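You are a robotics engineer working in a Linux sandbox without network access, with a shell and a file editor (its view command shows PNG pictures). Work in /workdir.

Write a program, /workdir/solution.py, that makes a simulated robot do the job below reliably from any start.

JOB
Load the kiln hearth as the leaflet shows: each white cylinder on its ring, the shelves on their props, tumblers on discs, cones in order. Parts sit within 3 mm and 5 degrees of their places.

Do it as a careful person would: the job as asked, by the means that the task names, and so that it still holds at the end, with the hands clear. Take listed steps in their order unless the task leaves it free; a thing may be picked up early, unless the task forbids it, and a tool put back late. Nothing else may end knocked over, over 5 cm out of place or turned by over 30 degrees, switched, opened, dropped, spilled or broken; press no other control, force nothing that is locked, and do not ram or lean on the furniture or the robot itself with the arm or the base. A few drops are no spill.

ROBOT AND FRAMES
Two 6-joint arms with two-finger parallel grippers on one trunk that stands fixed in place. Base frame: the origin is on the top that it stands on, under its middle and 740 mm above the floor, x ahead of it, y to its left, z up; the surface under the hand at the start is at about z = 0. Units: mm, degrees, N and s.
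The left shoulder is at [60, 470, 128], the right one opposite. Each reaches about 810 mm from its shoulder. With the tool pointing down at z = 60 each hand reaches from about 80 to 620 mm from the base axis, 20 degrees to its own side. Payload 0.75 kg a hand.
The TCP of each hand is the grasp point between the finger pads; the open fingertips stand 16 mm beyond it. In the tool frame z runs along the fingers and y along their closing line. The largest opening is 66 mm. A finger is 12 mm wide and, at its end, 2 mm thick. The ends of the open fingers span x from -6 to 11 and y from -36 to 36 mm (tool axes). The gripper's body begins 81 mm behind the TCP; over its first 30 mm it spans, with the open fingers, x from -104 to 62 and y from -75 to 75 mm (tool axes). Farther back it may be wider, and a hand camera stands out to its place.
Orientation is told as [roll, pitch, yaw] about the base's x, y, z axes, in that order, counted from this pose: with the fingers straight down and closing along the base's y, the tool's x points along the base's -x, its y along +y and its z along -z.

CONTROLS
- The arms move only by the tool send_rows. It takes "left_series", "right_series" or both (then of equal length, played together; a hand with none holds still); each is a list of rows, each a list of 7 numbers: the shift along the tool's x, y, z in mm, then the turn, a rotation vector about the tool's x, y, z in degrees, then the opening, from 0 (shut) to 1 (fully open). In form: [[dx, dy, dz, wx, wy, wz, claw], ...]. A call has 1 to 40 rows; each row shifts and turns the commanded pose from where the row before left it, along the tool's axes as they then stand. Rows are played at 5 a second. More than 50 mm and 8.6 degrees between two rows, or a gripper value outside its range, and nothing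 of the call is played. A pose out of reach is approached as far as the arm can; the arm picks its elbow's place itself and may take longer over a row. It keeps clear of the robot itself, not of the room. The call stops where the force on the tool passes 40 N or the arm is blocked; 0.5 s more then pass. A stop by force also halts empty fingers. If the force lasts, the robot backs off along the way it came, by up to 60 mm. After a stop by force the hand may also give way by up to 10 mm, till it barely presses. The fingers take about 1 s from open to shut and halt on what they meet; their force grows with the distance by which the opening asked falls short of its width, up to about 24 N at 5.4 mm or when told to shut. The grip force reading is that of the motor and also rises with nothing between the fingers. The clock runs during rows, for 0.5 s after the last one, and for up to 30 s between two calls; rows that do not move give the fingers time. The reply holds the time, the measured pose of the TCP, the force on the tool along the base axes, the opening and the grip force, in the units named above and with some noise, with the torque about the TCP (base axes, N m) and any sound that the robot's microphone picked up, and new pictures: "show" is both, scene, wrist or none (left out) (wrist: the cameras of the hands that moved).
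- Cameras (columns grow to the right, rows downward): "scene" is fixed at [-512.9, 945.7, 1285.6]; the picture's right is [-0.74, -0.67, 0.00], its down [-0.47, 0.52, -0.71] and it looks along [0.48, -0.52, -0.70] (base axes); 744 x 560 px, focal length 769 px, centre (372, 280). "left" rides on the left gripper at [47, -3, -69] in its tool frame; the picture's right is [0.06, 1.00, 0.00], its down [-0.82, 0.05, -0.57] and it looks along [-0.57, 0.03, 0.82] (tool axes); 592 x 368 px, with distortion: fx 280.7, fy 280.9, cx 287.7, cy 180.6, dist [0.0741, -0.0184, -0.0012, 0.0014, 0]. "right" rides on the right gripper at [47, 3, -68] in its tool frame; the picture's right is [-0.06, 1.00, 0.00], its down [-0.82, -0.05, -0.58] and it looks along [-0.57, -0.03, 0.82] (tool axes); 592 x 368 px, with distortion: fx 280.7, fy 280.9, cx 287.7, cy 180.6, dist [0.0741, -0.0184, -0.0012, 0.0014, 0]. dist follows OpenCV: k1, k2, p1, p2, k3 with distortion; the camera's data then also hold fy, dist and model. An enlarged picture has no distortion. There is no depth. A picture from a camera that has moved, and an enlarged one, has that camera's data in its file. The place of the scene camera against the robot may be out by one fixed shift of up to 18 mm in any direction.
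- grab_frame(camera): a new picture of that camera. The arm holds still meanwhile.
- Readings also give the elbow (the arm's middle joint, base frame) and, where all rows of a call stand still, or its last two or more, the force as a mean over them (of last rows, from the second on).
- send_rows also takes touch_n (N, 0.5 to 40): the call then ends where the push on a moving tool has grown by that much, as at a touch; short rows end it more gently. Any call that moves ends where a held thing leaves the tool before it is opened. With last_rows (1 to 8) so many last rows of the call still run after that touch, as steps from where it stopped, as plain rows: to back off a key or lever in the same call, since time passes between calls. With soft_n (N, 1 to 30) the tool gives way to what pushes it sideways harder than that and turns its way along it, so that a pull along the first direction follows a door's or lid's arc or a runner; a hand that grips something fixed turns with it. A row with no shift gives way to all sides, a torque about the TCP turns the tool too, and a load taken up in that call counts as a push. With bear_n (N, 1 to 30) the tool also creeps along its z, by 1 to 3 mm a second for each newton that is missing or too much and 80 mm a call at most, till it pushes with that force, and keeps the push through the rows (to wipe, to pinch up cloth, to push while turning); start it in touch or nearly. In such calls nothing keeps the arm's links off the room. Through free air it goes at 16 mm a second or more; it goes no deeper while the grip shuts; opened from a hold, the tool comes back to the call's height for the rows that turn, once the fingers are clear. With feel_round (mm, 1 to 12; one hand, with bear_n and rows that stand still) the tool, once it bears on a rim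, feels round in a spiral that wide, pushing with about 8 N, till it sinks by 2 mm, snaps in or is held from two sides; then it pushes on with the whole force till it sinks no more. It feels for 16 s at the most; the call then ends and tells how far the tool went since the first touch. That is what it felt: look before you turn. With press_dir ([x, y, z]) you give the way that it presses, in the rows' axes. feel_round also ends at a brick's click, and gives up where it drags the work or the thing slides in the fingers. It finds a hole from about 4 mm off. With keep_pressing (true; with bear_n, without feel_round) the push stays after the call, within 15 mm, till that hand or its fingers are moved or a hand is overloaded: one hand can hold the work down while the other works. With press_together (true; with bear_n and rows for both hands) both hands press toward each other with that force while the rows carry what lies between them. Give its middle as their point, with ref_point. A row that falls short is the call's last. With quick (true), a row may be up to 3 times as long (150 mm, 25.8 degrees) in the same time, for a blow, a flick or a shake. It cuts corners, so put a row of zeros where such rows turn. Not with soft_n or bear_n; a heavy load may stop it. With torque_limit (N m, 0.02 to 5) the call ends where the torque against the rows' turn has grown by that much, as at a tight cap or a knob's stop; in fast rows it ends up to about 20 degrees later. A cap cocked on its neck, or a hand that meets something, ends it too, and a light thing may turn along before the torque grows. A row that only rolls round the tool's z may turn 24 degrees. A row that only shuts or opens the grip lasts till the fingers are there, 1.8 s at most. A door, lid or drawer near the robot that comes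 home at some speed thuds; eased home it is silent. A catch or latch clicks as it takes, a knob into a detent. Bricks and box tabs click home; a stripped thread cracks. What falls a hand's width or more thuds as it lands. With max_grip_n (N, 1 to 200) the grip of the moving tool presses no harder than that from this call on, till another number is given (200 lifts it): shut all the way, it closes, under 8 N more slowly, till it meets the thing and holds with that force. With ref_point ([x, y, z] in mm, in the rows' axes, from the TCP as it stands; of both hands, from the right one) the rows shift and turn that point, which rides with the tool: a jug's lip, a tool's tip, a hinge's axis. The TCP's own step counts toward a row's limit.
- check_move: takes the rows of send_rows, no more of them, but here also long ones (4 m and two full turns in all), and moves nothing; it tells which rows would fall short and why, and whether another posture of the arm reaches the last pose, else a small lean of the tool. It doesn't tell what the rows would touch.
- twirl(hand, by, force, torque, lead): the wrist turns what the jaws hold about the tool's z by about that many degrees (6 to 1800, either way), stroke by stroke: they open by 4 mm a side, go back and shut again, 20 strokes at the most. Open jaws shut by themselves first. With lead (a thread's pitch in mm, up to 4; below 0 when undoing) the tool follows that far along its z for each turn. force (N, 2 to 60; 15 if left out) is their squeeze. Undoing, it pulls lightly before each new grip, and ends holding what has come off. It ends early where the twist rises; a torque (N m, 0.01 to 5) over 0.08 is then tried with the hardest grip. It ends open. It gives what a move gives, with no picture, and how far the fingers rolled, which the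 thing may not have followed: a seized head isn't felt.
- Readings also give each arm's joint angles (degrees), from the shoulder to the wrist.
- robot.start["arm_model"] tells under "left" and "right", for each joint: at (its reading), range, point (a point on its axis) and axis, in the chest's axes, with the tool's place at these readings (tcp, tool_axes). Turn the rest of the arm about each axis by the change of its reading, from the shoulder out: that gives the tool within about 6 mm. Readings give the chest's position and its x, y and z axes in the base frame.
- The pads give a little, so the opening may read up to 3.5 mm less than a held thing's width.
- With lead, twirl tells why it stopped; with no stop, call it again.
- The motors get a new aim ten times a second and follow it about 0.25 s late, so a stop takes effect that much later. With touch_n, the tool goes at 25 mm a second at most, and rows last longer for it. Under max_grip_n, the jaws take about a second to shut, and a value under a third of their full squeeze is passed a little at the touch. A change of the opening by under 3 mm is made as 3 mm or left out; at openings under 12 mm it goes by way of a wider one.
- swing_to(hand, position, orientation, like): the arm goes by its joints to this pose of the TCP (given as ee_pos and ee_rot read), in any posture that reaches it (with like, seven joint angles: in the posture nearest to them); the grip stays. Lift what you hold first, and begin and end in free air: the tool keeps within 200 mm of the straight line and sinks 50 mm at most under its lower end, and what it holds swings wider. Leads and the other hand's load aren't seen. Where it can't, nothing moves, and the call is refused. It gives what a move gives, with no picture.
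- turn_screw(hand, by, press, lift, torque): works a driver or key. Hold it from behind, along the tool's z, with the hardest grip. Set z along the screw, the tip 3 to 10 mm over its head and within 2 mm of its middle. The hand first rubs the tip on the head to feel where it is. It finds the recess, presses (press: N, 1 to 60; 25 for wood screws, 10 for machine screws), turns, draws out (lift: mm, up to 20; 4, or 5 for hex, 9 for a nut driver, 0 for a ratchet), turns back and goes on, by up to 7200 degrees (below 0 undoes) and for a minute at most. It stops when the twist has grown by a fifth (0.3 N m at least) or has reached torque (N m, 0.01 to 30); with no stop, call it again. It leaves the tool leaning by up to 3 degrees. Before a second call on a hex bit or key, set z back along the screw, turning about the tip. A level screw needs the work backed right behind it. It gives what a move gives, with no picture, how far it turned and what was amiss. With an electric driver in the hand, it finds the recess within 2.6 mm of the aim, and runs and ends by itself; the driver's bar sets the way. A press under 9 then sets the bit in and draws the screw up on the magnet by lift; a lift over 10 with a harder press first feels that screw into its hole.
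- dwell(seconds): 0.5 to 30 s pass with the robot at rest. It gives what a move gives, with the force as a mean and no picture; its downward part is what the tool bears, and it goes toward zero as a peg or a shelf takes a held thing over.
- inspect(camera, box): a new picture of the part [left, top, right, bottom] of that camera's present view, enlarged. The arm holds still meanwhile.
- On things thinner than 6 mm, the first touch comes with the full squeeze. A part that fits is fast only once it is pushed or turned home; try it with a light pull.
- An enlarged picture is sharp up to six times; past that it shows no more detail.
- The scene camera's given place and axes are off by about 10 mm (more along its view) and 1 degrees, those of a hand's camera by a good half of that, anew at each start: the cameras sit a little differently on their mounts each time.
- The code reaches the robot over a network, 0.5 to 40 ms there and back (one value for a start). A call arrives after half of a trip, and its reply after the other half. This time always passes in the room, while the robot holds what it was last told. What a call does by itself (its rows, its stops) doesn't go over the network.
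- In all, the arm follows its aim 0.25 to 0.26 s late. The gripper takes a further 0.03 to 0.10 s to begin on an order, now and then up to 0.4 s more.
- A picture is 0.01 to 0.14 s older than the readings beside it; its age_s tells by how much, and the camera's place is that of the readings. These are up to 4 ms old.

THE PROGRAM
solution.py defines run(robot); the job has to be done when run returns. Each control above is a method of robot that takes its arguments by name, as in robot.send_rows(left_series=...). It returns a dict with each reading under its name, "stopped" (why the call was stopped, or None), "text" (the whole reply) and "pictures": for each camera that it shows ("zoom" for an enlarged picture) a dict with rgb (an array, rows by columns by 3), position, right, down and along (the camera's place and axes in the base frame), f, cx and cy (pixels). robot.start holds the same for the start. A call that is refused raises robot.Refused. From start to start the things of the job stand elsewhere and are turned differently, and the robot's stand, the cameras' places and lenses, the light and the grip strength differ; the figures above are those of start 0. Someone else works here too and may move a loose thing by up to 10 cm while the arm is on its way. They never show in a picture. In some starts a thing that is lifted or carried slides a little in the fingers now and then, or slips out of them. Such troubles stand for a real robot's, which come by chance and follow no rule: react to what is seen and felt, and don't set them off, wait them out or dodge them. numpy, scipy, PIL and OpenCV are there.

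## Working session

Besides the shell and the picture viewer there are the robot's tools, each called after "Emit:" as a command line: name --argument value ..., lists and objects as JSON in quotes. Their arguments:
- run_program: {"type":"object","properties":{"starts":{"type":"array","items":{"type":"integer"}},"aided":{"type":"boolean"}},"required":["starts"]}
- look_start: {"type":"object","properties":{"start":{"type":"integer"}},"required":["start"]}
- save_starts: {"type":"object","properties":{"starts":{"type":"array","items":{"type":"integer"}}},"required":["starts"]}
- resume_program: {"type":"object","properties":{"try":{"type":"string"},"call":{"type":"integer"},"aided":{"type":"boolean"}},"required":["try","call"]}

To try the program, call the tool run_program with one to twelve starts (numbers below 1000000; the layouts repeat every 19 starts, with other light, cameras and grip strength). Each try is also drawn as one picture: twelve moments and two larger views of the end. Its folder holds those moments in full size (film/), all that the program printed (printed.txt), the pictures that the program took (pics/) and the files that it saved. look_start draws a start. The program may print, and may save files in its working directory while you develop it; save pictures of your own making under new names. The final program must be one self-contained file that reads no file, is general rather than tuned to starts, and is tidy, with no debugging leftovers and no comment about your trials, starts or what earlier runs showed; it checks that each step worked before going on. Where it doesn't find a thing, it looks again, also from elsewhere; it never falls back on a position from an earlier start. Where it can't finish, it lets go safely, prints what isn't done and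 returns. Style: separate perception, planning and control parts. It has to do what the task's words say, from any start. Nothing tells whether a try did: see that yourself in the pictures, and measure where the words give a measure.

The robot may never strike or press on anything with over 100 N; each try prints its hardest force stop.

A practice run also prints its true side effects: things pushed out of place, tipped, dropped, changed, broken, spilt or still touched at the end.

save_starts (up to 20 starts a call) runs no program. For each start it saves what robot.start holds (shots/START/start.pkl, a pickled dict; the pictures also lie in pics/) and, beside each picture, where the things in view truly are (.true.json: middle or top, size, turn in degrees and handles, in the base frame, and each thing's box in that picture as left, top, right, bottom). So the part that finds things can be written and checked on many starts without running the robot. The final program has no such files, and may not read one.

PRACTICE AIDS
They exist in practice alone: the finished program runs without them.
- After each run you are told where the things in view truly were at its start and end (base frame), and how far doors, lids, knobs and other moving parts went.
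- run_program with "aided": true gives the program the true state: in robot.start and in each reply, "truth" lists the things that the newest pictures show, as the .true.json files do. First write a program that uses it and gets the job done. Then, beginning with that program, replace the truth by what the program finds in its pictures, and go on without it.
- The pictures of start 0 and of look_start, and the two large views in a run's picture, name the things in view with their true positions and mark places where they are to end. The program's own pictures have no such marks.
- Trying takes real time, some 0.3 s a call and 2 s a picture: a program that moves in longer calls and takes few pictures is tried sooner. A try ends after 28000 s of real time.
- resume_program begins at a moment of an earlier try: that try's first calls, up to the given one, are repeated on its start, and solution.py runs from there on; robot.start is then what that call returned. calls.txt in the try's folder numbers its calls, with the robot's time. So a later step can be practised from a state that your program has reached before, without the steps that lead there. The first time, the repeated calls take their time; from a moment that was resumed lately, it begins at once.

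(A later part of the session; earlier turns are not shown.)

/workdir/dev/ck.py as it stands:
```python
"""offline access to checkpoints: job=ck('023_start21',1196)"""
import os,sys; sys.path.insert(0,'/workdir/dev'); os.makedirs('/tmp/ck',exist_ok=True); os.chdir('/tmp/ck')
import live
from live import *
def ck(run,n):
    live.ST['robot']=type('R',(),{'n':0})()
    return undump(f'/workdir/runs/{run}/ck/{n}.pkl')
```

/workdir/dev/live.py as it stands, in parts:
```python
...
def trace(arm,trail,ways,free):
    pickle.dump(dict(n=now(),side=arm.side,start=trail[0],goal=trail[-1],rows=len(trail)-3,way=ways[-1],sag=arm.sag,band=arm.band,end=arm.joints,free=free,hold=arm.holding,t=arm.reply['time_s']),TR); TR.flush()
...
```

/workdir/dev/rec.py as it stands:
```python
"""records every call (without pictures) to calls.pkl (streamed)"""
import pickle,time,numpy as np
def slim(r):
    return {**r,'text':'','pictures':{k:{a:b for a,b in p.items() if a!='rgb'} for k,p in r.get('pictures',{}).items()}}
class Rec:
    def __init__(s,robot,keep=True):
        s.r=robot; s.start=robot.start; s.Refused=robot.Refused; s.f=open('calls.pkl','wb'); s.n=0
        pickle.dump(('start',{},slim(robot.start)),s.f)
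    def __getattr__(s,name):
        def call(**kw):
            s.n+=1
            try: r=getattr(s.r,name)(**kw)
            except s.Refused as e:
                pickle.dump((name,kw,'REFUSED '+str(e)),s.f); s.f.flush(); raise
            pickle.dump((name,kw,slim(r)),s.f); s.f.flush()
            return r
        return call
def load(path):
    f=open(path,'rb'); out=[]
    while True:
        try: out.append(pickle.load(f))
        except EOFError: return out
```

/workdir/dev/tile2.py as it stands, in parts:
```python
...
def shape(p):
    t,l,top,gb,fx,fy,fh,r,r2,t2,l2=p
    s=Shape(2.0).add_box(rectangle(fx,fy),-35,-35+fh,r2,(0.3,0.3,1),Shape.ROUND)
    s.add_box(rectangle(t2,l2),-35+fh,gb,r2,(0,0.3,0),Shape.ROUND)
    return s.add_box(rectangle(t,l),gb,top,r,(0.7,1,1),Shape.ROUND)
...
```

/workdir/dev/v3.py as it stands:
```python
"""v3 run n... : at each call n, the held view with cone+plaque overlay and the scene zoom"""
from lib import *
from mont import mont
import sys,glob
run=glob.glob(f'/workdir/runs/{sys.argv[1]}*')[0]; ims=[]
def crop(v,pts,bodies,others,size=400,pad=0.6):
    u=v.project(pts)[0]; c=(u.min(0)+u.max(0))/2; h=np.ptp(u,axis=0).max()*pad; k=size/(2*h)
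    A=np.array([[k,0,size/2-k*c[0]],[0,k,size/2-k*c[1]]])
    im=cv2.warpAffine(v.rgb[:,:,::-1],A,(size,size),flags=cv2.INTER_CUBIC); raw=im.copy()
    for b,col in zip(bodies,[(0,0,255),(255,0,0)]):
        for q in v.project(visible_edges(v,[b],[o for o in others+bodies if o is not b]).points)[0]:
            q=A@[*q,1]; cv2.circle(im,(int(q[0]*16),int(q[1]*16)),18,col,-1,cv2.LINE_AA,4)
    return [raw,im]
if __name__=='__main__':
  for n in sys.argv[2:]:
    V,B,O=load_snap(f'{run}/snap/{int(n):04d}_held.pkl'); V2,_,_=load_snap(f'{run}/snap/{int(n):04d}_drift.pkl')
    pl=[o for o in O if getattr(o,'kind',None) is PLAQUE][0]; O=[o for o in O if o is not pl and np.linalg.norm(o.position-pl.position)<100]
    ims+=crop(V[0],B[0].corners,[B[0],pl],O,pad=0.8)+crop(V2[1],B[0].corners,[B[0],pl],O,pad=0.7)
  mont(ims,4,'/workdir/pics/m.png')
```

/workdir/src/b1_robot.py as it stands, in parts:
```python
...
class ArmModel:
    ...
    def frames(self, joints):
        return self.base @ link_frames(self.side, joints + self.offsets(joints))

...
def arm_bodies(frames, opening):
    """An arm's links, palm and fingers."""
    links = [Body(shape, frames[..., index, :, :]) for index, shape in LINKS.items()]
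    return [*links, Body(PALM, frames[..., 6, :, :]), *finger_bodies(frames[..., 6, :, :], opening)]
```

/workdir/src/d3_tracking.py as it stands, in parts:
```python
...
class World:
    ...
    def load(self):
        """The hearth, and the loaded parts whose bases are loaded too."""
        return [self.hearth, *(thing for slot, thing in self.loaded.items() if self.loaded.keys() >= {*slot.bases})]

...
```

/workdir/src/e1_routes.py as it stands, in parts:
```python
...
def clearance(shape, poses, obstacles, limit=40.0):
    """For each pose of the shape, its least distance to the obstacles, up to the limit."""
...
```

Emit:
run_program --starts '[86,105,91,92,94]'

```text
start 86: the program ran to its end; ended at 1514 s after 1378 calls; force stops 0; side effects: none; picture: runs/033_start86/film.png
truly, at the start (base frame, mm): kiln hearth middle [343.0, 90.0, 23.0], turned -92.0 degrees; shelf prop middle [239.0, 598.0, 38.0], turned -9.0 degrees; shelf prop middle [142.0, 357.0, 38.0], turned 80.0 degrees; shelf prop middle [296.0, 253.0, 47.0], turned -86.0 degrees; shelf prop middle [200.0, 126.0, 38.0], turned 173.0 degrees; narrow porcelain cylinder middle [300.0, -294.0, 39.0], turned -6.0 degrees; medium porcelain cylinder middle [174.0, -356.0, 27.0], turned 143.0 degrees; wide porcelain cylinder middle [414.0, -390.0, 24.0], turned -5.0 degrees; kiln shelf middle [462.0, 375.0, 22.0], turned -90.0 degrees; firing disc middle [99.0, -184.0, 4.0], turned 47.0 degrees; dipped tumbler middle [456.0, -211.0, 35.0], turned -26.0 degrees; kiln shelf middle [372.0, 375.0, 22.0], turned -90.0 degrees; firing disc middle [252.0, -385.0, 4.0], turned -86.0 degrees; dipped tumbler middle [382.0, -212.0, 35.0], turned -90.0 degrees; cone plaque middle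 [242.0, -137.0, 16.0], turned -90.0 degrees; witness cone middle [367.0, -59.0, 27.0], turned -176.0 degrees
truly, at the end (base frame, mm): kiln hearth middle [343.0, 90.0, 23.0], turned -92.0 degrees; shelf prop middle [318.0, 184.0, 79.0], turned -92.0 degrees; shelf prop middle [404.0, 181.0, 79.0], turned -92.0 degrees; shelf prop middle [399.0, -6.0, 79.0], turned -92.0 degrees; shelf prop middle [312.0, -3.0, 79.0], turned -92.0 degrees; narrow porcelain cylinder middle [316.0, 131.0, 76.0], turned -39.0 degrees; medium porcelain cylinder middle [315.0, 57.0, 73.0], turned 20.0 degrees; wide porcelain cylinder middle [401.0, 88.0, 70.0], turned -41.0 degrees; kiln shelf middle [316.0, 91.0, 121.0], turned -91.0 degrees; firing disc middle [399.0, 32.0, 130.0], turned -11.0 degrees; dipped tumbler middle [403.0, 143.0, 160.0], turned -58.0 degrees; kiln shelf middle [401.0, 88.0, 121.0], turned 88.0 degrees; firing disc middle [404.0, 143.0, 130.0], turned -51.0 degrees; dipped tumbler middle [400.0, 33.0, 160.0], turned -152.0 degrees; cone plaque middle [316.0, 131.0, 133.0], turned -92.0 degrees; witness cone middle [315.0, 162.0, 161.0], turned 148.0 degrees
loaded 18

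start 105: the program ran to its end; ended at 982 s after 870 calls; force stops 0; side effects: none; picture: runs/033_start105/film.png
truly, at the start (base frame, mm): kiln hearth middle [343.0, 90.0, 23.0], turned -92.0 degrees; shelf prop middle [239.0, 598.0, 38.0], turned -9.0 degrees; shelf prop middle [142.0, 357.0, 38.0], turned 80.0 degrees; shelf prop middle [296.0, 253.0, 47.0], turned -86.0 degrees; shelf prop middle [200.0, 126.0, 38.0], turned 173.0 degrees; narrow porcelain cylinder middle [300.0, -294.0, 39.0], turned -6.0 degrees; medium porcelain cylinder middle [174.0, -356.0, 27.0], turned 143.0 degrees; wide porcelain cylinder middle [414.0, -390.0, 24.0], turned -5.0 degrees; kiln shelf middle [462.0, 375.0, 22.0], turned -90.0 degrees; firing disc middle [99.0, -184.0, 4.0], turned 47.0 degrees; dipped tumbler middle [456.0, -211.0, 35.0], turned -26.0 degrees; kiln shelf middle [372.0, 375.0, 22.0], turned -90.0 degrees; firing disc middle [252.0, -385.0, 4.0], turned -86.0 degrees; dipped tumbler middle [382.0, -212.0, 35.0], turned -90.0 degrees; cone plaque middle [242.0, -137.0, 16.0], turned -90.0 degrees; witness cone middle [367.0, -59.0, 27.0], turned -176.0 degrees
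truly, at the end (base frame, mm): kiln hearth middle [343.0, 90.0, 23.0], turned -92.0 degrees; shelf prop middle [318.0, 185.0, 79.0], turned -92.0 degrees; shelf prop middle [405.0, 181.0, 79.0], turned -92.0 degrees; shelf prop middle [398.0, -7.0, 79.0], turned -92.0 degrees; shelf prop middle [312.0, -3.0, 79.0], turned -92.0 degrees; narrow porcelain cylinder middle [316.0, 130.0, 76.0], turned -37.0 degrees; medium porcelain cylinder middle [315.0, 57.0, 73.0], turned -13.0 degrees; wide porcelain cylinder middle [401.0, 88.0, 70.0], turned -97.0 degrees; kiln shelf middle [316.0, 91.0, 121.0], turned -92.0 degrees; firing disc middle [400.0, 32.0, 130.0], turned -25.0 degrees; dipped tumbler middle [402.0, 142.0, 160.0], turned -59.0 degrees; kiln shelf middle [402.0, 87.0, 121.0], turned 88.0 degrees; firing disc middle [404.0, 142.0, 130.0], turned -55.0 degrees; dipped tumbler middle [399.0, 33.0, 160.0], turned -152.0 degrees; cone plaque middle [317.0, 130.0, 133.0], turned -92.0 degrees; witness cone middle [367.0, -59.0, 27.0], turned -176.0 degrees
oose(slot)
  File "/workdir/src/h_job.py", line 42, in choose
    raise Trouble(f"no {slot.kind.name} was found that the hands can take")
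lib.Trouble: no yellow cone was found that the hands can take

loaded 15

start 91: the program ran to its end; ended at 1177 s after 994 calls; force stops 0; side effects: none; picture: runs/033_start91/film.png
truly, at the start (base frame, mm): kiln hearth middle [325.0, 43.0, 23.0], turned -90.0 degrees; shelf prop middle [293.0, 446.0, 47.0], turned -63.0 degrees; shelf prop middle [159.0, 281.0, 38.0], turned -17.0 degrees; shelf prop middle [227.0, 517.0, 38.0], turned -48.0 degrees; shelf prop middle [262.0, 255.0, 47.0], turned 39.0 degrees; narrow porcelain cylinder middle [633.0, -401.0, 30.0], turned 141.0 degrees; medium porcelain cylinder middle [421.0, -337.0, 36.0], turned 114.0 degrees; wide porcelain cylinder middle [641.0, -291.0, 24.0], turned 166.0 degrees; kiln shelf middle [462.0, 325.0, 22.0], turned -90.0 degrees; firing disc middle [81.0, -189.0, 4.0], turned 58.0 degrees; dipped tumbler middle [283.0, -152.0, 35.0], turned 57.0 degrees; kiln shelf middle [372.0, 325.0, 22.0], turned -90.0 degrees; firing disc middle [521.0, -482.0, 4.0], turned 0.0 degrees; dipped tumbler middle [382.0, -262.0, 35.0], turned -90.0 degrees; cone plaque middle [303.0, -292.0, 16.0], turned -90.0 degrees; witness cone middle [346.0, -389.0, 39.0], turned 58.0 degrees
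truly, at the end (base frame, mm): kiln hearth middle [325.0, 43.0, 23.0], turned -90.0 degrees; shelf prop middle [384.0, -52.0, 79.0], turned 89.0 degrees; shelf prop middle [384.0, 136.0, 79.0], turned 89.0 degrees; shelf prop middle [298.0, 138.0, 79.0], turned -90.0 degrees; shelf prop middle [296.0, -51.0, 79.0], turned 89.0 degrees; medium porcelain cylinder middle [299.0, 8.0, 73.0], turned 129.0 degrees; wide porcelain cylinder middle [384.0, 43.0, 70.0], turned -146.0 degrees; kiln shelf middle [298.0, 41.0, 121.0], turned 89.0 degrees; firing disc middle [383.0, -12.0, 130.0], turned -15.0 degrees; dipped tumbler middle [384.0, 96.0, 160.0], turned -62.0 degrees; kiln shelf middle [383.0, 42.0, 121.0], turned 89.0 degrees; firing disc middle [384.0, 97.0, 130.0], turned 149.0 degrees; dipped tumbler middle [383.0, -13.0, 160.0], turned 1.0 degrees; cone plaque middle [299.0, 83.0, 133.0], turned -91.0 degrees; witness cone middle [297.0, 118.0, 161.0], turned 30.0 degrees; witness cone middle [298.0, 80.0, 161.0], turned 149.0 degrees
loaded 18

start 92: the program ran to its end; ended at 1156 s after 1062 calls; force stops 0; side effects: none; picture: runs/033_start92/film.png
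truly, at the start (base frame, mm): kiln hearth middle [356.0, 36.0, 23.0], turned -87.0 degrees; shelf prop middle [293.0, 250.0, 47.0], turned -142.0 degrees; shelf prop middle [205.0, 129.0, 38.0], turned 17.0 degrees; shelf prop middle [251.0, 340.0, 47.0], turned 52.0 degrees; narrow porcelain cylinder middle [503.0, -350.0, 39.0], turned -57.0 degrees; medium porcelain cylinder middle [434.0, -411.0, 32.0], turned -85.0 degrees; wide porcelain cylinder middle [490.0, -256.0, 33.0], turned 48.0 degrees; kiln shelf middle [462.0, 325.0, 22.0], turned -90.0 degrees; firing disc middle [94.0, -190.0, 4.0], turned 135.0 degrees; dipped tumbler middle [337.0, -194.0, 35.0], turned -7.0 degrees; kiln shelf middle [372.0, 325.0, 22.0], turned -90.0 degrees; firing disc middle [309.0, -464.0, 4.0], turned 116.0 degrees; dipped tumbler middle [382.0, -262.0, 35.0], turned -90.0 degrees; cone plaque middle [254.0, -215.0, 16.0], turned 86.0 degrees; witness cone middle [191.0, -466.0, 30.0], turned -169.0 degrees; witness cone middle [428.0, -320.0, 39.0], turned -180.0 degrees
truly, at the end (base frame, mm): kiln hearth middle [356.0, 36.0, 23.0], turned -87.0 degrees; shelf prop middle [410.0, 132.0, 79.0], turned 93.0 degrees; shelf prop middle [324.0, 129.0, 79.0], turned -87.0 degrees; shelf prop middle [419.0, -54.0, 79.0], turned -87.0 degrees; shelf prop middle [333.0, -60.0, 79.0], turned 93.0 degrees; narrow porcelain cylinder middle [326.0, 75.0, 76.0], turned -28.0 degrees; medium porcelain cylinder middle [330.0, 0.0, 73.0], turned 69.0 degrees; wide porcelain cylinder middle [414.0, 38.0, 70.0], turned 49.0 degrees; kiln shelf middle [329.0, 34.0, 121.0], turned -87.0 degrees; firing disc middle [417.0, -17.0, 130.0], turned 57.0 degrees; dipped tumbler middle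 [411.0, 93.0, 160.0], turned 2.0 degrees; kiln shelf middle [414.0, 38.0, 121.0], turned -87.0 degrees; firing disc middle [411.0, 94.0, 130.0], turned -54.0 degrees; dipped tumbler middle [417.0, -17.0, 160.0], turned -9.0 degrees; cone plaque middle [327.0, 75.0, 133.0], turned -88.0 degrees; witness cone middle [324.0, 107.0, 161.0], turned 151.0 degrees
loaded 18

start 94: the program ran to its end; ended at 998 s after 908 calls; force stops 0; side effects: none; picture: runs/033_start94/film.png
truly, at the start (base frame, mm): kiln hearth middle [361.0, 38.0, 23.0], turned -88.0 degrees; shelf prop middle [288.0, 403.0, 47.0], turned 37.0 degrees; shelf prop middle [239.0, 539.0, 38.0], turned -16.0 degrees; shelf prop middle [278.0, 210.0, 47.0], turned 117.0 degrees; shelf prop middle [171.0, 288.0, 38.0], turned -133.0 degrees; narrow porcelain cylinder middle [178.0, -205.0, 30.0], turned -2.0 degrees; medium porcelain cylinder middle [254.0, -141.0, 36.0], turned -117.0 degrees; wide porcelain cylinder middle [469.0, -156.0, 33.0], turned -18.0 degrees; kiln shelf middle [462.0, 325.0, 22.0], turned -90.0 degrees; firing disc middle [75.0, -253.0, 4.0], turned -136.0 degrees; dipped tumbler middle [464.0, -259.0, 35.0], turned 118.0 degrees; kiln shelf middle [372.0, 325.0, 22.0], turned -90.0 degrees; firing disc middle [263.0, -415.0, 9.0], turned -165.0 degrees; dipped tumbler middle [382.0, -262.0, 35.0], turned -90.0 degrees; cone plaque middle [360.0, -478.0, 7.0], turned 118.0 degrees; witness cone middle [507.0, -462.0, 30.0], turned -139.0 degrees
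truly, at the end (base frame, mm): kiln hearth middle [361.0, 38.0, 23.0], turned -88.0 degrees; shelf prop middle [423.0, -53.0, 79.0], turned 92.0 degrees; shelf prop middle [330.0, 130.0, 79.0], turned -87.0 degrees; shelf prop middle [338.0, -58.0, 79.0], turned -87.0 degrees; shelf prop middle [416.0, 135.0, 79.0], turned 93.0 degrees; narrow porcelain cylinder middle [332.0, 76.0, 76.0], turned -49.0 degrees; medium porcelain cylinder middle [336.0, 3.0, 73.0], turned -172.0 degrees; wide porcelain cylinder middle [420.0, 40.0, 70.0], turned -21.0 degrees; kiln shelf middle [333.0, 38.0, 121.0], turned -88.0 degrees; firing disc middle [422.0, -14.0, 130.0], turned 158.0 degrees; dipped tumbler middle [417.0, 98.0, 160.0], turned 91.0 degrees; kiln shelf middle [419.0, 42.0, 121.0], turned -88.0 degrees; firing disc middle [416.0, 96.0, 130.0], turned 11.0 degrees; dipped tumbler middle [422.0, -14.0, 160.0], turned -150.0 degrees; cone plaque middle [331.0, 78.0, 133.0], turned -87.0 degrees; witness cone middle [328.0, 114.0, 161.0], turned 31.0 degrees
choose(slot)
  File "/workdir/src/h_job.py", line 42, in choose
    raise Trouble(f"no {slot.kind.name} was found that the hands can take")
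lib.Trouble: no pink cone was found that the hands can take

loaded 16
```

```bash
cd /workdir; N=2600 python dev/sum.py 033; grep -n "cone" runs/033_start105/log.txt | grep -v near | head -30; echo; grep -n "pink" runs/033_start94/log.txt | head -30
```

```text
033_start105 |125 ncyli R40=0.5/0.0 |173 wcyli R30=0.7/0.0 |211 mcyli R20=1.2/0.0 |255 rrprop L20=0.3/0.0 |296 frprop L10=0.4/0.3 |333 rlprop L40=0.9/0.2 |372 flprop L10=0.6/0.1 |423 rshel L5=0.7/0.2 |462 fshel L5=0.4/0.0 |497 ldisc R20 c19 relay . |525 ldisc L20=0.5/0.0 |563 rdisc R30 <570 disc is not where it should be> |586 rdisc R30=0.9/0.0 |625 gtumb R50=1.8/0.0 |670 btumb R30=0.9/0.0 |716 plaq L20=1.1/0.4 |756 tile R20=0.7/0.1 <795 NOTE no transfer> <810 NOTE no transfer> <825 NOTE no transfer> <840 NOTE no transfer> <855 NOTE no transfer> !! lib.Trouble: no yellow cone was found that the hands can take <870 END 15 t=982 cpu=92 mem=447> 

033_start86 |215 ncyli R40=0.7/0.0 |251 wcyli R40=0.4/0.0 |295 mcyli R20=1.2/0.0 |333 rrprop L20=0.1/0.0 |376 frprop L10 <389 left arm stopped: held thing left tool> |417 frprop L10=0.6/0.1 |455 rlprop L30=0.2/0.3 <488 NOTE no transfer> <503 NOTE no transfer> |521 flprop L10=0.2/0.3 |572 rshel L5=0.7/0.1 |614 fshel L5=0.9/0.5 |651 ldisc R20 c19 relay . |680 ldisc L20=1.2/0.0 |720 rdisc R30=0.9/0.0 |760 gtumb R50=1.2/0.0 |799 btumb R30=0.7/0.0 |842 plaq L20 <860 left arm stopped: held thing left tool> |876 plaq L20=0.8/0.2 |917 tile R20=0.8/0.1 |957 ycone R40 c41 relay . |988 ycone R44 c18 <1003 yellow cone can't be set down as it is held> . |1017 ycone R0 c38 relay . |1043 ycone R43 c20 <1066 yellow cone keeps moving in fingers> . |1095 ycone L30=1.0/0.6 |1140 pcone R40=2.4/3.9 |1187 pcone L0=2.5/0.4 |1226 pcone L0=0.4/0.6 |1266 pcone R30=0.8/0.6 <1341 FAULT plaque 1.24>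 |1341 plaq L0 =1.3/0.0 <1378 END 18 t=1514 cpu=137 mem=463> 

033_start91 |177 ncyli R20=0.0/0.0 |224 wcyli R20=1.2/0.0 |272 mcyli R10=1.1/0.0 |314 rrprop L30=1.1/0.1 |370 frprop L20=0.8/0.2 |408 rlprop L10=0.4/0.1 |448 flprop L10=1.3/0.0 |499 rshel L10=0.5/0.5 |551 fshel L12=0.8/0.1 |589 ldisc R40=0.9/0.0 |635 rdisc R30=1.2/0.0 |677 gtumb R40=1.7/0.0 |717 btumb R20=0.6/0.0 |763 plaq R30=1.4/0.7 |807 tile R3=1.0/1.0 |847 ycone R40=1.1/1.8 |893 pcone R30=0.6/1.0 |934 pcone R20=0.5/0.3 <994 END 18 t=1177 cpu=89 mem=445> 

033_start92 |217 ncyli R30 .=0.7/0.0 |286 wcyli R30=0.8/0.0 |327 mcyli R8=0.3/0.0 |377 rrprop R30=0.9/0.1 |417 frprop L20=0.5/0.0 |456 rlprop L10=0.5/0.1 |494 flprop L10=0.4/0.0 |544 rshel L15=0.3/0.5 |579 fshel L5=3.2/0.2 |622 fshel L10=0.9/0.2 |653 ldisc R40 .=1.4/0.0 |714 rdisc R20=1.4/0.0 |752 gtumb R50=0.9/0.0 |796 btumb R30=0.9/0.0 |835 plaq R30=1.2/0.4 |876 tile R10=0.9/0.3 |913 ycone R40=0.8/0.1 |964 pcone R30=0.9/0.7 |1006 pcone R40=0.7/0.3 <1062 END 18 t=1156 cpu=99 mem=462> 

033_start94 |123 ncyli R30=0.9/0.0 |160 wcyli R30=0.9/0.0 |199 mcyli R10=1.1/0.0 |235 rrprop L30=0.3/0.0 |274 frprop L20=0.8/0.3 |311 rlprop L10=0.8/0.1 |356 flprop L17s-14 c25 <368 fingers did not close squarely on prop> |370 flprop L17s-14 c25=0.4/0.2 |423 rshel L15=0.9/0.3 |468 fshel L5=0.3/0.3 |513 ldisc R29=1.1/0.0 |566 rdisc R30=0.9/0.0 |605 gtumb R50=1.7/0.0 |642 btumb R30=0.6/0.0 |684 plaq R30=1.2/0.1 |728 tile R10=1.4/0.0 |764 ycone R40=0.7/0.2 |811 pcone R40 <817 pink cone is not where it should be> <833 NOTE no transfer> <848 NOTE no transfer> <863 NOTE no transfer> <878 NOTE no transfer> <893 NOTE no transfer> !! lib.Trouble: no pink cone was found that the hands can take <908 END 16 t=998 cpu=87 mem=418> 

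10:[125]   found purple cone [ 351.59 -412.57   30.58] tilt 0 sup 0.78 col 0.92
12:[125]   found pink cone [294.44 -95.71  38.68] tilt 0 sup 0.84 col 0.88
22:[125]   found yellow cone [365.77 -54.3   22.25] tilt 37 sup 0.75 col 0.94
515:[810]   found yellow cone [365.32 -54.87  22.55] tilt 38 sup 0.72 col 0.93
517:[825]   found yellow cone [366.07 -54.4   21.7 ] tilt 38 sup 0.83 col 0.91
519:[840]   found yellow cone [365.63 -54.41  22.41] tilt 38 sup 0.77 col 0.92
521:[855]   found yellow cone [365.76 -54.79  21.91] tilt 38 sup 0.85 col 0.91
523:[870]   found yellow cone [365.53 -55.02  22.14] tilt 39 sup 0.85 col 0.91
535:lib.Trouble: no yellow cone was found that the hands can take

10:[123]   found pink cone [ 273.42 -349.71   40.2 ] tilt 0 sup 0.82 col 0.92
26:[127]      near pink cone 0.79/37 [-0.22 -0.04  0.33] 0.84/69 [ 0.51 -0.64  0.26]
306:[518]      near pink cone 0.83/77 [ 0.02 -0.5  -0.25] 0.88/69 [ 0.56 -0.69  0.31]
397:[646]      near pink cone 0.85/65 [-1.05 -0.58  0.05] 0.89/69 [ 0.69 -0.4   0.25]
428:[688]      near pink cone 0.68/36 [ 0.88 -0.01  0.08] 0.88/69 [1.63 0.32 0.23]
517:[811] pink cone: pink cone at [ 272.39 -350.79   39.  ] by right tilt 40 skew 0 cost 4.4 final True to [335.68  77.94 161.01]
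521:[817] TROUBLE the pink cone is not where it should be
522:[818] LOST the pink cone is not where it should be
523:[833]   found pink cone [ 271.04 -321.8    14.14] tilt 92 sup 0.79 col 0.95
526:[848]   found pink cone [ 271.81 -322.85   12.5 ] tilt 93 sup 0.74 col 0.95
528:[863]   found pink cone [ 271.53 -322.67   13.17] tilt 92 sup 0.80 col 0.96
530:[878]   found pink cone [ 271.74 -322.87   12.75] tilt 92 sup 0.76 col 0.94
532:[893]   found pink cone [ 271.5  -322.6    13.31] tilt 92 sup 0.77 col 0.95
534:[908]   found pink cone [ 271.44 -322.62   13.46] tilt 92 sup 0.77 col 0.95
546:lib.Trouble: no pink cone was found that the hands can take
```

```bash
cd /workdir; sed -n 515,524p runs/033_start94/log.txt; cat dev/v4.py; ls runs/033_start94/snap | grep -E "^08(1|2)" | grep jpg; cd dev; python v4.py 033_start94 813 817 && echo ok
```

```text
[811] RESULT yellow cone 0.7 mm 0.2 deg
[811] CHECKPOINT t=932 cpu=74 mem=418
[811] pink cone: pink cone at [ 272.39 -350.79   39.  ] by right tilt 40 skew 0 cost 4.4 final True to [335.68  77.94 161.01]
[813]    sight [ 0.66  0.49 -0.06  4.13  8.52  6.59] sup 0.43 ev 37
[815]      near purple cone 0.97/3 [0.53 0.09 0.02] 0.95/75 [ 0.9  -0.58  0.14]
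[817]    sight [-0.15  0.84 -0.06  0.91  1.31  5.03] sup 0.34 ev 26
[817] TROUBLE the pink cone is not where it should be
[818] LOST the pink cone is not where it should be
[833]   found pink cone [ 271.04 -321.8    14.14] tilt 92 sup 0.79 col 0.95
[833] CHECKPOINT t=950 cpu=76 mem=418
from v3 import *
ims=[]
for n in sys.argv[2:]:
    f=glob.glob(f'{run}/snap/{int(n.split("_")[0]):04d}_{n.split("_")[1] if "_" in n else ""}*.pkl')[0]
    V,B,O=load_snap(f); print(n,B[0].position,angle_between(B[0].pose[:3,2],Z),yaw_of(B[0].pose))
    for v in V: ims+=crop(v,B[0].corners,[B[0]],O,pad=0.8)
mont(ims,4,'/workdir/pics/m.png')
0811_drift0.jpg
0811_drift1.jpg
0811_sight0.jpg
0811_sight1.jpg
0813_sight0.jpg
0817_sight0.jpg
813 [ 273.06 -350.31   38.94] 9.46449336201347 62.73594065667637
817 [ 272.91 -349.46   39.94] 11.015938313119317 67.80236488815592
ok
```

View /workdir/pics/m.png

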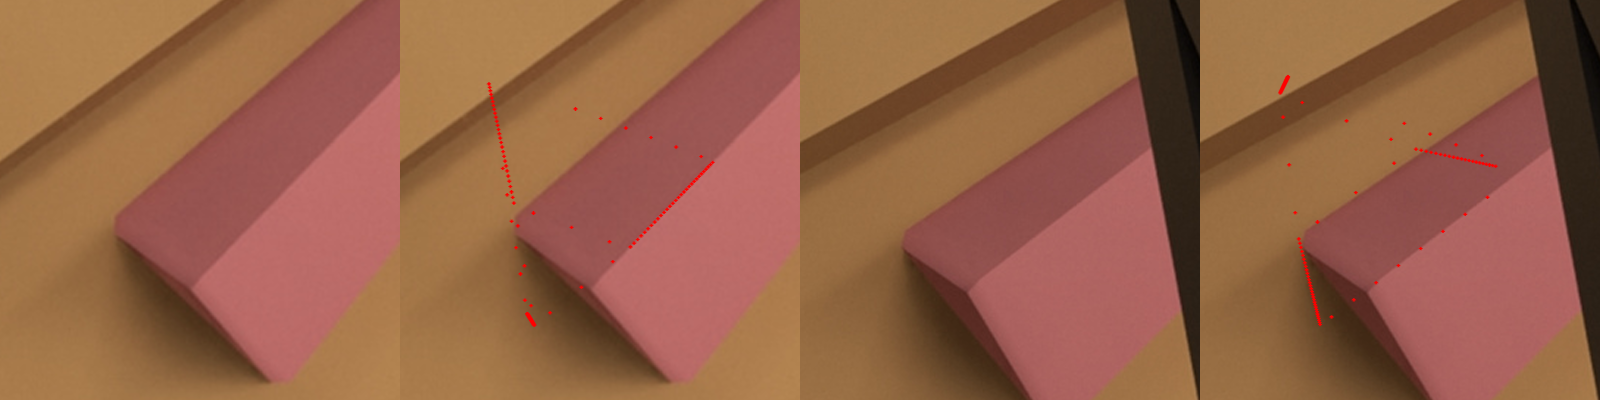

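View /workdir/runs/033_start94/film.png

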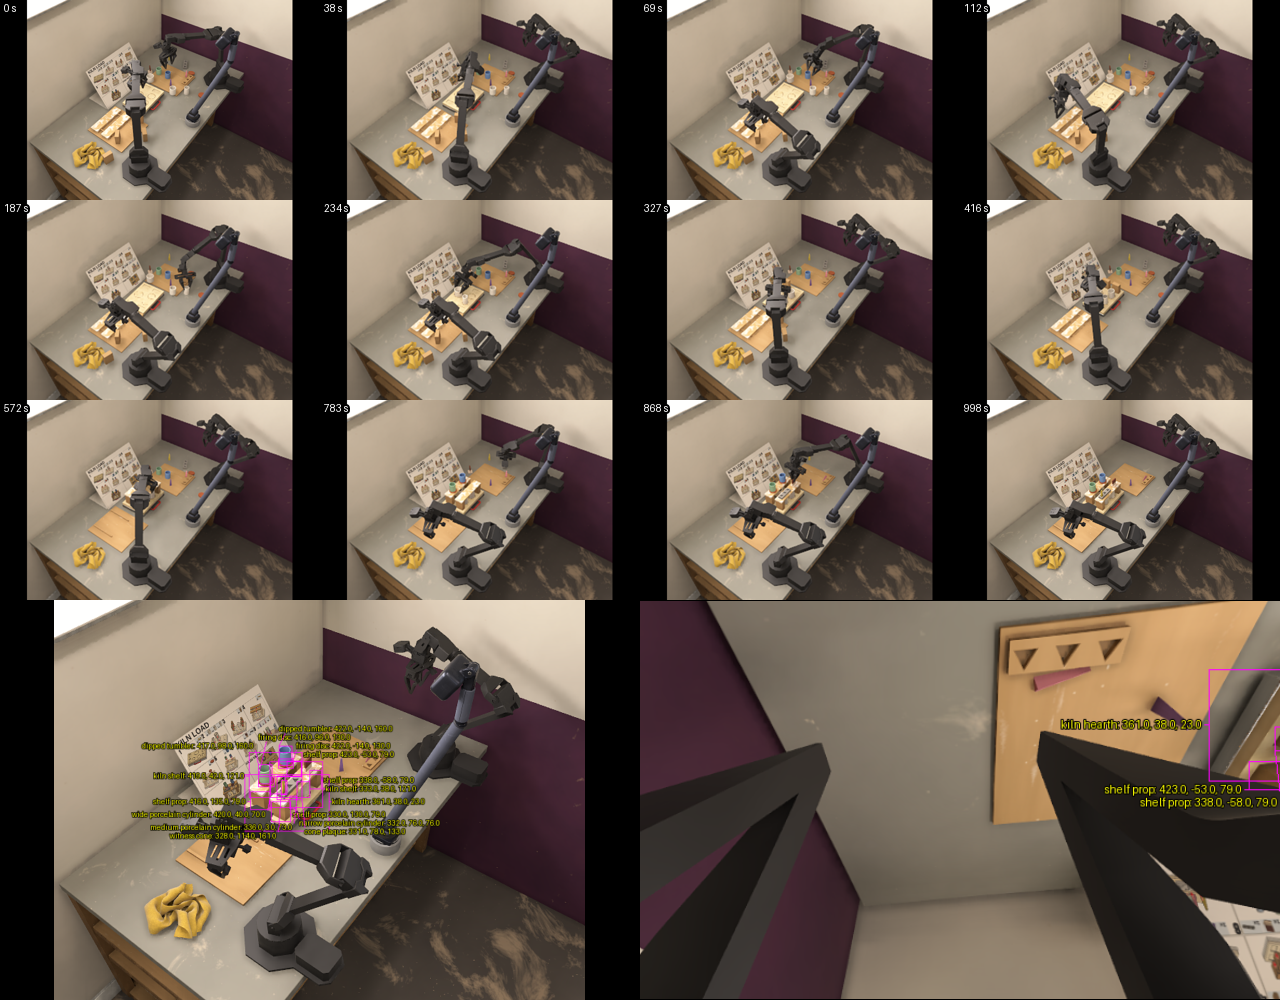

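```bash
cd /workdir; ls runs/033_start94/pics | wc -l; ls runs/033_start94/pics | tail -4; ls runs/033_start94/film; sed -n 424,516p runs/033_start94/log.txt | grep -v "settled\|drift\|afar\|held" | cut -c1-170
```

```text
968
959_zoom.json
959_zoom.png
960_zoom.json
960_zoom.png
00_0s.png
01_38s.png
02_69s.png
03_112s.png
04_187s.png
05_234s.png
06_327s.png
07_416s.png
08_572s.png
09_783s.png
10_868s.png
11_998s.png
[684] RESULT blue tumbler 0.6 mm 0.0 deg
[684] CHECKPOINT t=772 cpu=66 mem=418
[684] plaque: plaque at [ 360.13 -476.82    7.  ] by right tilt 30 skew 0 cost 6.6 final True to [335.37  78.01 133.  ]
[686]    sight [ 0.15 -0.32  0.18 -0.03 -0.02 -0.15] sup 0.89 ev 196
[688]      near pink cone 0.68/36 [ 0.88 -0.01  0.08] 0.88/69 [1.63 0.32 0.23]
[688]      near yellow cone 0.89/112 [-1.16  0.17  0.21] 0.91/75 [-0.03 -0.2   0.21]
[690]    sight [ 0.12  0.02 -0.17 -0.03 -0.03  0.02] sup 0.84 ev 185
[695]    sight [-0.31 -0.24 -0.17 -0.02 -0.03 -0.08] sup 0.77 ev 152
[697]    at grasp [ 0.12 -0.35 -0.17 -0.03 -0.02 -0.06]
[698]    gap 29.3 of 29.7 [ 0.33 -0.45 -0.07  0.05 -0.17 -0.26]
[699]    closed [-0.3  -0.06  0.13  0.04  0.25  0.07] sup 0.77 ev 134
[720]    lowered [0.82 0.2  2.92] [ 0.21  0.24 -0.27  0.11 -0.06 -0.07] [ 1.3  2.5 -0.1]
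[723]    at goal [ 0.12  0.08 -0.27 -0.12  0.09 -0.09]
[728]    sight [ 0.43 -0.09 -0.84  0.09 -0.04 -0.06] sup 0.81 ev 371
[728] RESULT plaque 1.2 mm 0.1 deg
[728] CHECKPOINT t=826 cpu=69 mem=418
[728] tile: tile at [ 540.19 -242.93   35.  ] by right tilt 10 skew 0 cost 2.0 final True to [339.2  -26.92 161.  ]
[730]    sight [-0.5  -0.04  0.44 -0.06 -0.04 -0.4 ] sup 0.80 ev 109
[732]    sight [ 0.25  0.07  0.39 -0.05 -0.08  0.11] sup 0.82 ev 109
[734]    sight [-0.2  -0.2   0.38 -0.05 -0.01 -0.01] sup 0.76 ev 88
[737]    at grasp [ 0.04 -0.54 -0.55  0.05  0.18  0.11]
[738]    gap 6.4 of 7.0 [ 0.44 -0.86 -0.26  0.06  0.03  0.12]
[739]    closed [ 0.35  0.34  0.1   0.13  0.21 -0.04] sup 0.71 ev 31
[756]    lowered [-0.4   0.33  2.8 ] [-0.52 -0.38  0.3   0.05  0.08  0.  ] [ -7.4 -11.7  -7.4]
[759]    at goal [-0.73 -0.56  0.09  0.19  0.25  0.22]
[764]    sight [-1.21 -0.27  0.6   0.    0.    0.02] sup 0.77 ev 201
[764] RESULT tile 1.4 mm 0.0 deg
[764] CHECKPOINT t=875 cpu=71 mem=418
[764] yellow cone: yellow cone at [ 505.55 -459.88   30.  ] by right tilt 40 skew 0 cost 7.4 final True to [334.6 111.9 161. ]
[766]    sight [ 0.05 -0.13  0.3   0.04 -0.02 -1.41] sup 0.92 ev 62
[768]    sight [ 0.22 -0.03  0.67 -0.02 -0.02 -0.11] sup 0.94 ev 71
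[771]    sight [-0.09  0.2   0.18 -0.03 -0.06 -0.29] sup 0.91 ev 59
[774]    at grasp [-0.3  -0.53 -2.29 -0.13  0.11 -0.28]
[775]    gap 7.8 of 8.2 [-0.4  -0.42 -2.19 -0.13  0.11 -0.38]
[776]    closed [-0.29  0.26 -0.21 -0.08  0.04  0.35] sup 0.96 ev 10
[784]    plaque [-0.    0.03 -0.    0.    0.    0.03] 0.91/41
[788]    plaque [ 0.   -0.01  0.   -0.    0.   -0.01] 0.91/36
[792]    plaque [ 0. -0. -0.  0.  0. -0.] 0.92/33
[803]    lowered [ 0.32 -0.2  11.17] [-0.92  0.05  0.94  0.2   0.12  0.24] [-10.  -14.5  -7.5]
[806]    plaque [-0.1   0.02  0.    0.    0.    0.21] 0.77/25
[806]    at goal [-0.19 -0.61  1.16 -0.66  0.24 -0.43]
[811]    plaque [-0.03 -0.01  0.   -0.    0.   -0.05] 0.86/166
[811]    sight [-0.63 -0.31  0.66 -0.06  0.09 -0.21] sup 0.87 ev 126
[811] RESULT yellow cone 0.7 mm 0.2 deg
[811] CHECKPOINT t=932 cpu=74 mem=418
```

```bash
cd /workdir/dev; cat > v5.py <<'EOF'
"""crops round a base point from the run's own pictures: v5.py run x y z half lo hi"""
import sys,glob,json,os,cv2,numpy as np
run=f'/workdir/runs/{sys.argv[1]}'; P=np.array(list(map(float,sys.argv[2:5]))); half=float(sys.argv[5]); lo,hi=map(int,sys.argv[6:8]); ims=[]
for f in sorted(glob.glob(run+'/pics/*.json'),key=lambda f:int(os.path.basename(f).split('_')[0])):
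    n=int(os.path.basename(f).split('_')[0])
    if not lo<=n<=hi: continue
    d=json.load(open(f)); R=np.column_stack([d['right'],d['down'],d['along']]); l=(P-np.array(d['position']))@R
    if l[2]<20: continue
    u,v=d['f']*l[:2]/l[2]+[d['cx'],d['cy']]; im=cv2.imread(f[:-4]+'png')
    if not(0<u<im.shape[1] and 0<v<im.shape[0]): continue
    s=130/(half*d['f']/l[2]); c=cv2.warpAffine(im,np.array([[s,0,130-s*u],[0,s,130-s*v]]),(260,260)); cv2.putText(c,str(n),(4,18),0,.6,(0,255,255),2); ims.append(c)
ims=ims[:24]; print(len(ims))
while len(ims)%6: ims.append(np.zeros_like(ims[0]))
cv2.imwrite('/workdir/pics/m.png',np.vstack([np.hstack(ims[i:i+6]) for i in range(0,len(ims),6)]))
EOF
sed -n '684,690p' ../runs/033_start94/calls.txt; ls ../runs/033_start94/pics | grep png | sort -n | awk -F_ '$1>700 && $1<780' | tr '\n' ' '; python v5.py 033_start94 272 -345 30 70 700 900
```

```text
684 771.7 s inspect
685 780.1 s send_rows
686 780.2 s inspect
687 780.2 s inspect
688 780.3 s inspect
689 782.5 s send_rows
690 782.5 s inspect
701_zoom.png 703_zoom.png 705_zoom.png 706_zoom.png 707_zoom.png 708_zoom.png 710_zoom.png 711_zoom.png 712_zoom.png 724_zoom.png 725_zoom.png 726_zoom.png 729_zoom.png 730_zoom.png 731_zoom.png 733_zoom.png 734_zoom.png 735_zoom.png 738_zoom.png 743_zoom.png 747_zoom.png 749_zoom.png 752_zoom.png 753_zoom.png 754_zoom.png 755_zoom.png 757_zoom.png 758_zoom.png 759_zoom.png 769_zoom.png 770_zoom.png 771_zoom.png 775_zoom.png 776_zoom.png 777_zoom.png 779_zoom.png 17
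```

View /workdir/pics/m.png

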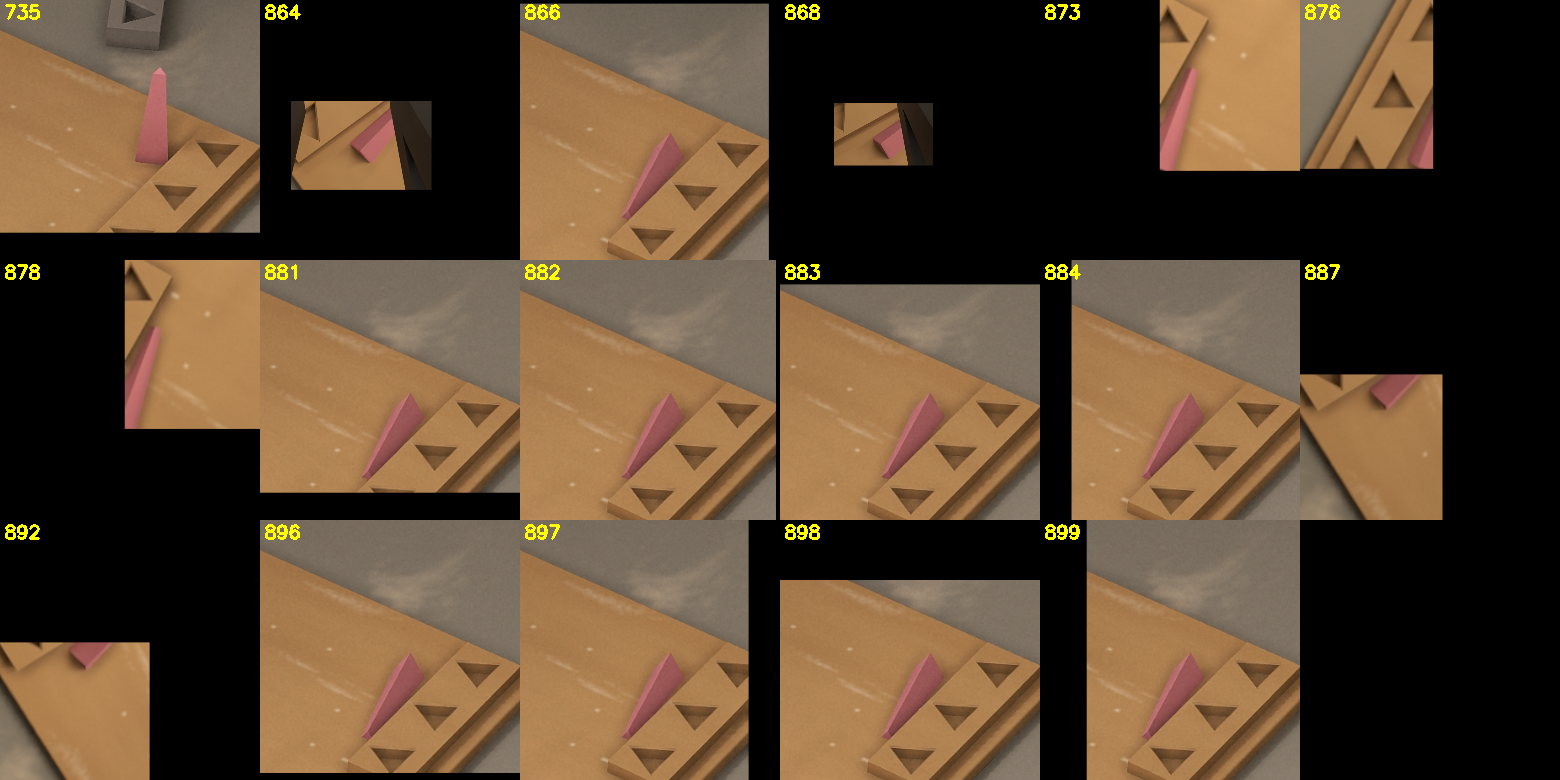

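```bash
cd /workdir/dev; cat replay.py | head -30; cat > q4.py <<'EOF'
from ck import *
run='033_start94'
job=ck(run,684); w=job.world
t=[p for p in w.parts if p.kind is PINK][0]
f=open(f'/workdir/runs/{run}/trace.pkl','rb'); T=[]
while True:
    try: T.append(pickle.load(f))
    except EOFError: break
for r in T:
    if 684<=r['n']<=815:
        arm=[a for a in job.cell.arms if a.side==r['side']][0]
        J=np.linspace(r['start'],r['end'],20); fr=arm.model.frames(J)
        gaps=[clearance(b.shape,b.pose,[t],200).min() for b in arm_bodies(fr,40)]
        if min(gaps)<80: print(r['n'],r['t'],arm.hand,r['rows'],np.round(gaps),fr[-1,6,:3,3],r['hold'])
EOF
python q4.py; python - <<'EOF'
import cv2,numpy as np
ims=[cv2.imread(f'/workdir/runs/033_start94/film/{n}.png') for n in ('08_572s','09_783s','10_868s','11_998s')]
print(ims[0].shape)
cv2.imwrite('/workdir/pics/m.png',np.hstack([cv2.resize(i[130:270,380:520],None,fx=3,fy=3,interpolation=cv2.INTER_CUBIC) for i in ims]))
EOF
```

```text
"""offline replay of a run's recorded replies: job=replay(run, n) (n=0: from the start; else from checkpoint n)"""
from ck import *
import rec,glob
class Fake:
    class Refused(Exception): pass
    def __init__(s,run,n):
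        s.d=f'/workdir/runs/{run}'; s.C=rec.load(s.d+'/calls.pkl'); s.n=n
        zs=sorted(glob.glob(s.d+'/pics/*_zoom.png'),key=lambda f:int(os.path.basename(f).split('_')[0])); s.z=dict(zip([i for i,c in enumerate(s.C) if c[0]=='inspect'],zs)); s.start=s.reply(0)
    def reply(s,n):
        r=dict(s.C[n][2]); r['pictures']={k:{**p,'rgb':cv2.imread(s.z[n] if n else f'{s.d}/pics/000_{k}.png')[...,::-1].copy()} for k,p in r['pictures'].items()}; return r
    def __getattr__(s,name):
        def call(**kw):
            s.n+=1
            assert s.C[s.n][0]==name,f'diverged at {s.n}: {s.C[s.n][0]} vs {name}'
            return s.reply(s.n)
        return call
def replay(run,n=0):
    r=live.ST['robot']=Fake(run,n); G['log']=lambda *a:print(f'[{r.n}]',*a) if ST.get('v') else None; G['checkpoint']=lambda j:None
    return undump(f'/workdir/runs/{run}/ck/{n}.pkl') if n else Job(r)
685 780.1 right 35 [146. 200. 190. 154. 100.  66.  90.] [ 357.22 -469.36  135.06] False
689 782.5 right 6 [193. 200. 123.  83.  34.  42.  63.] [ 353.43 -470.75   70.41] False
691 783.9 right 2 [193. 200. 123.  83.  34.  42.  63.] [ 355.27 -469.63   72.94] False
692 785.0 right 1 [193. 200. 125.  85.  36.  43.  64.] [ 356.19 -470.42   71.56] False
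693 786.2 right 1 [193. 200. 125.  85.  36.  43.  66.] [ 357.75 -470.     73.97] False
694 788.7 right 8 [180. 185.  76.  42.  -1.  38.  64.] [ 356.78 -470.84   20.49] False
696 789.9 right 1 [180. 185.  76.  42.  -1.  37.  63.] [ 357.29 -470.52   22.44] False
697 791.4 right 3 [180. 183.  73.  39.  -1.  37.  63.] [ 356.63 -470.78   18.17] False
700 795.5 right 9 [180. 183.  73.  39.  -1.  37.  64.] [ 356.76 -471.07   72.53] True
703 807.5 right 51 [138. 200. 126.  87.  38.  36.  67.] [334.    67.69 193.78] True
(400, 640, 3)
```

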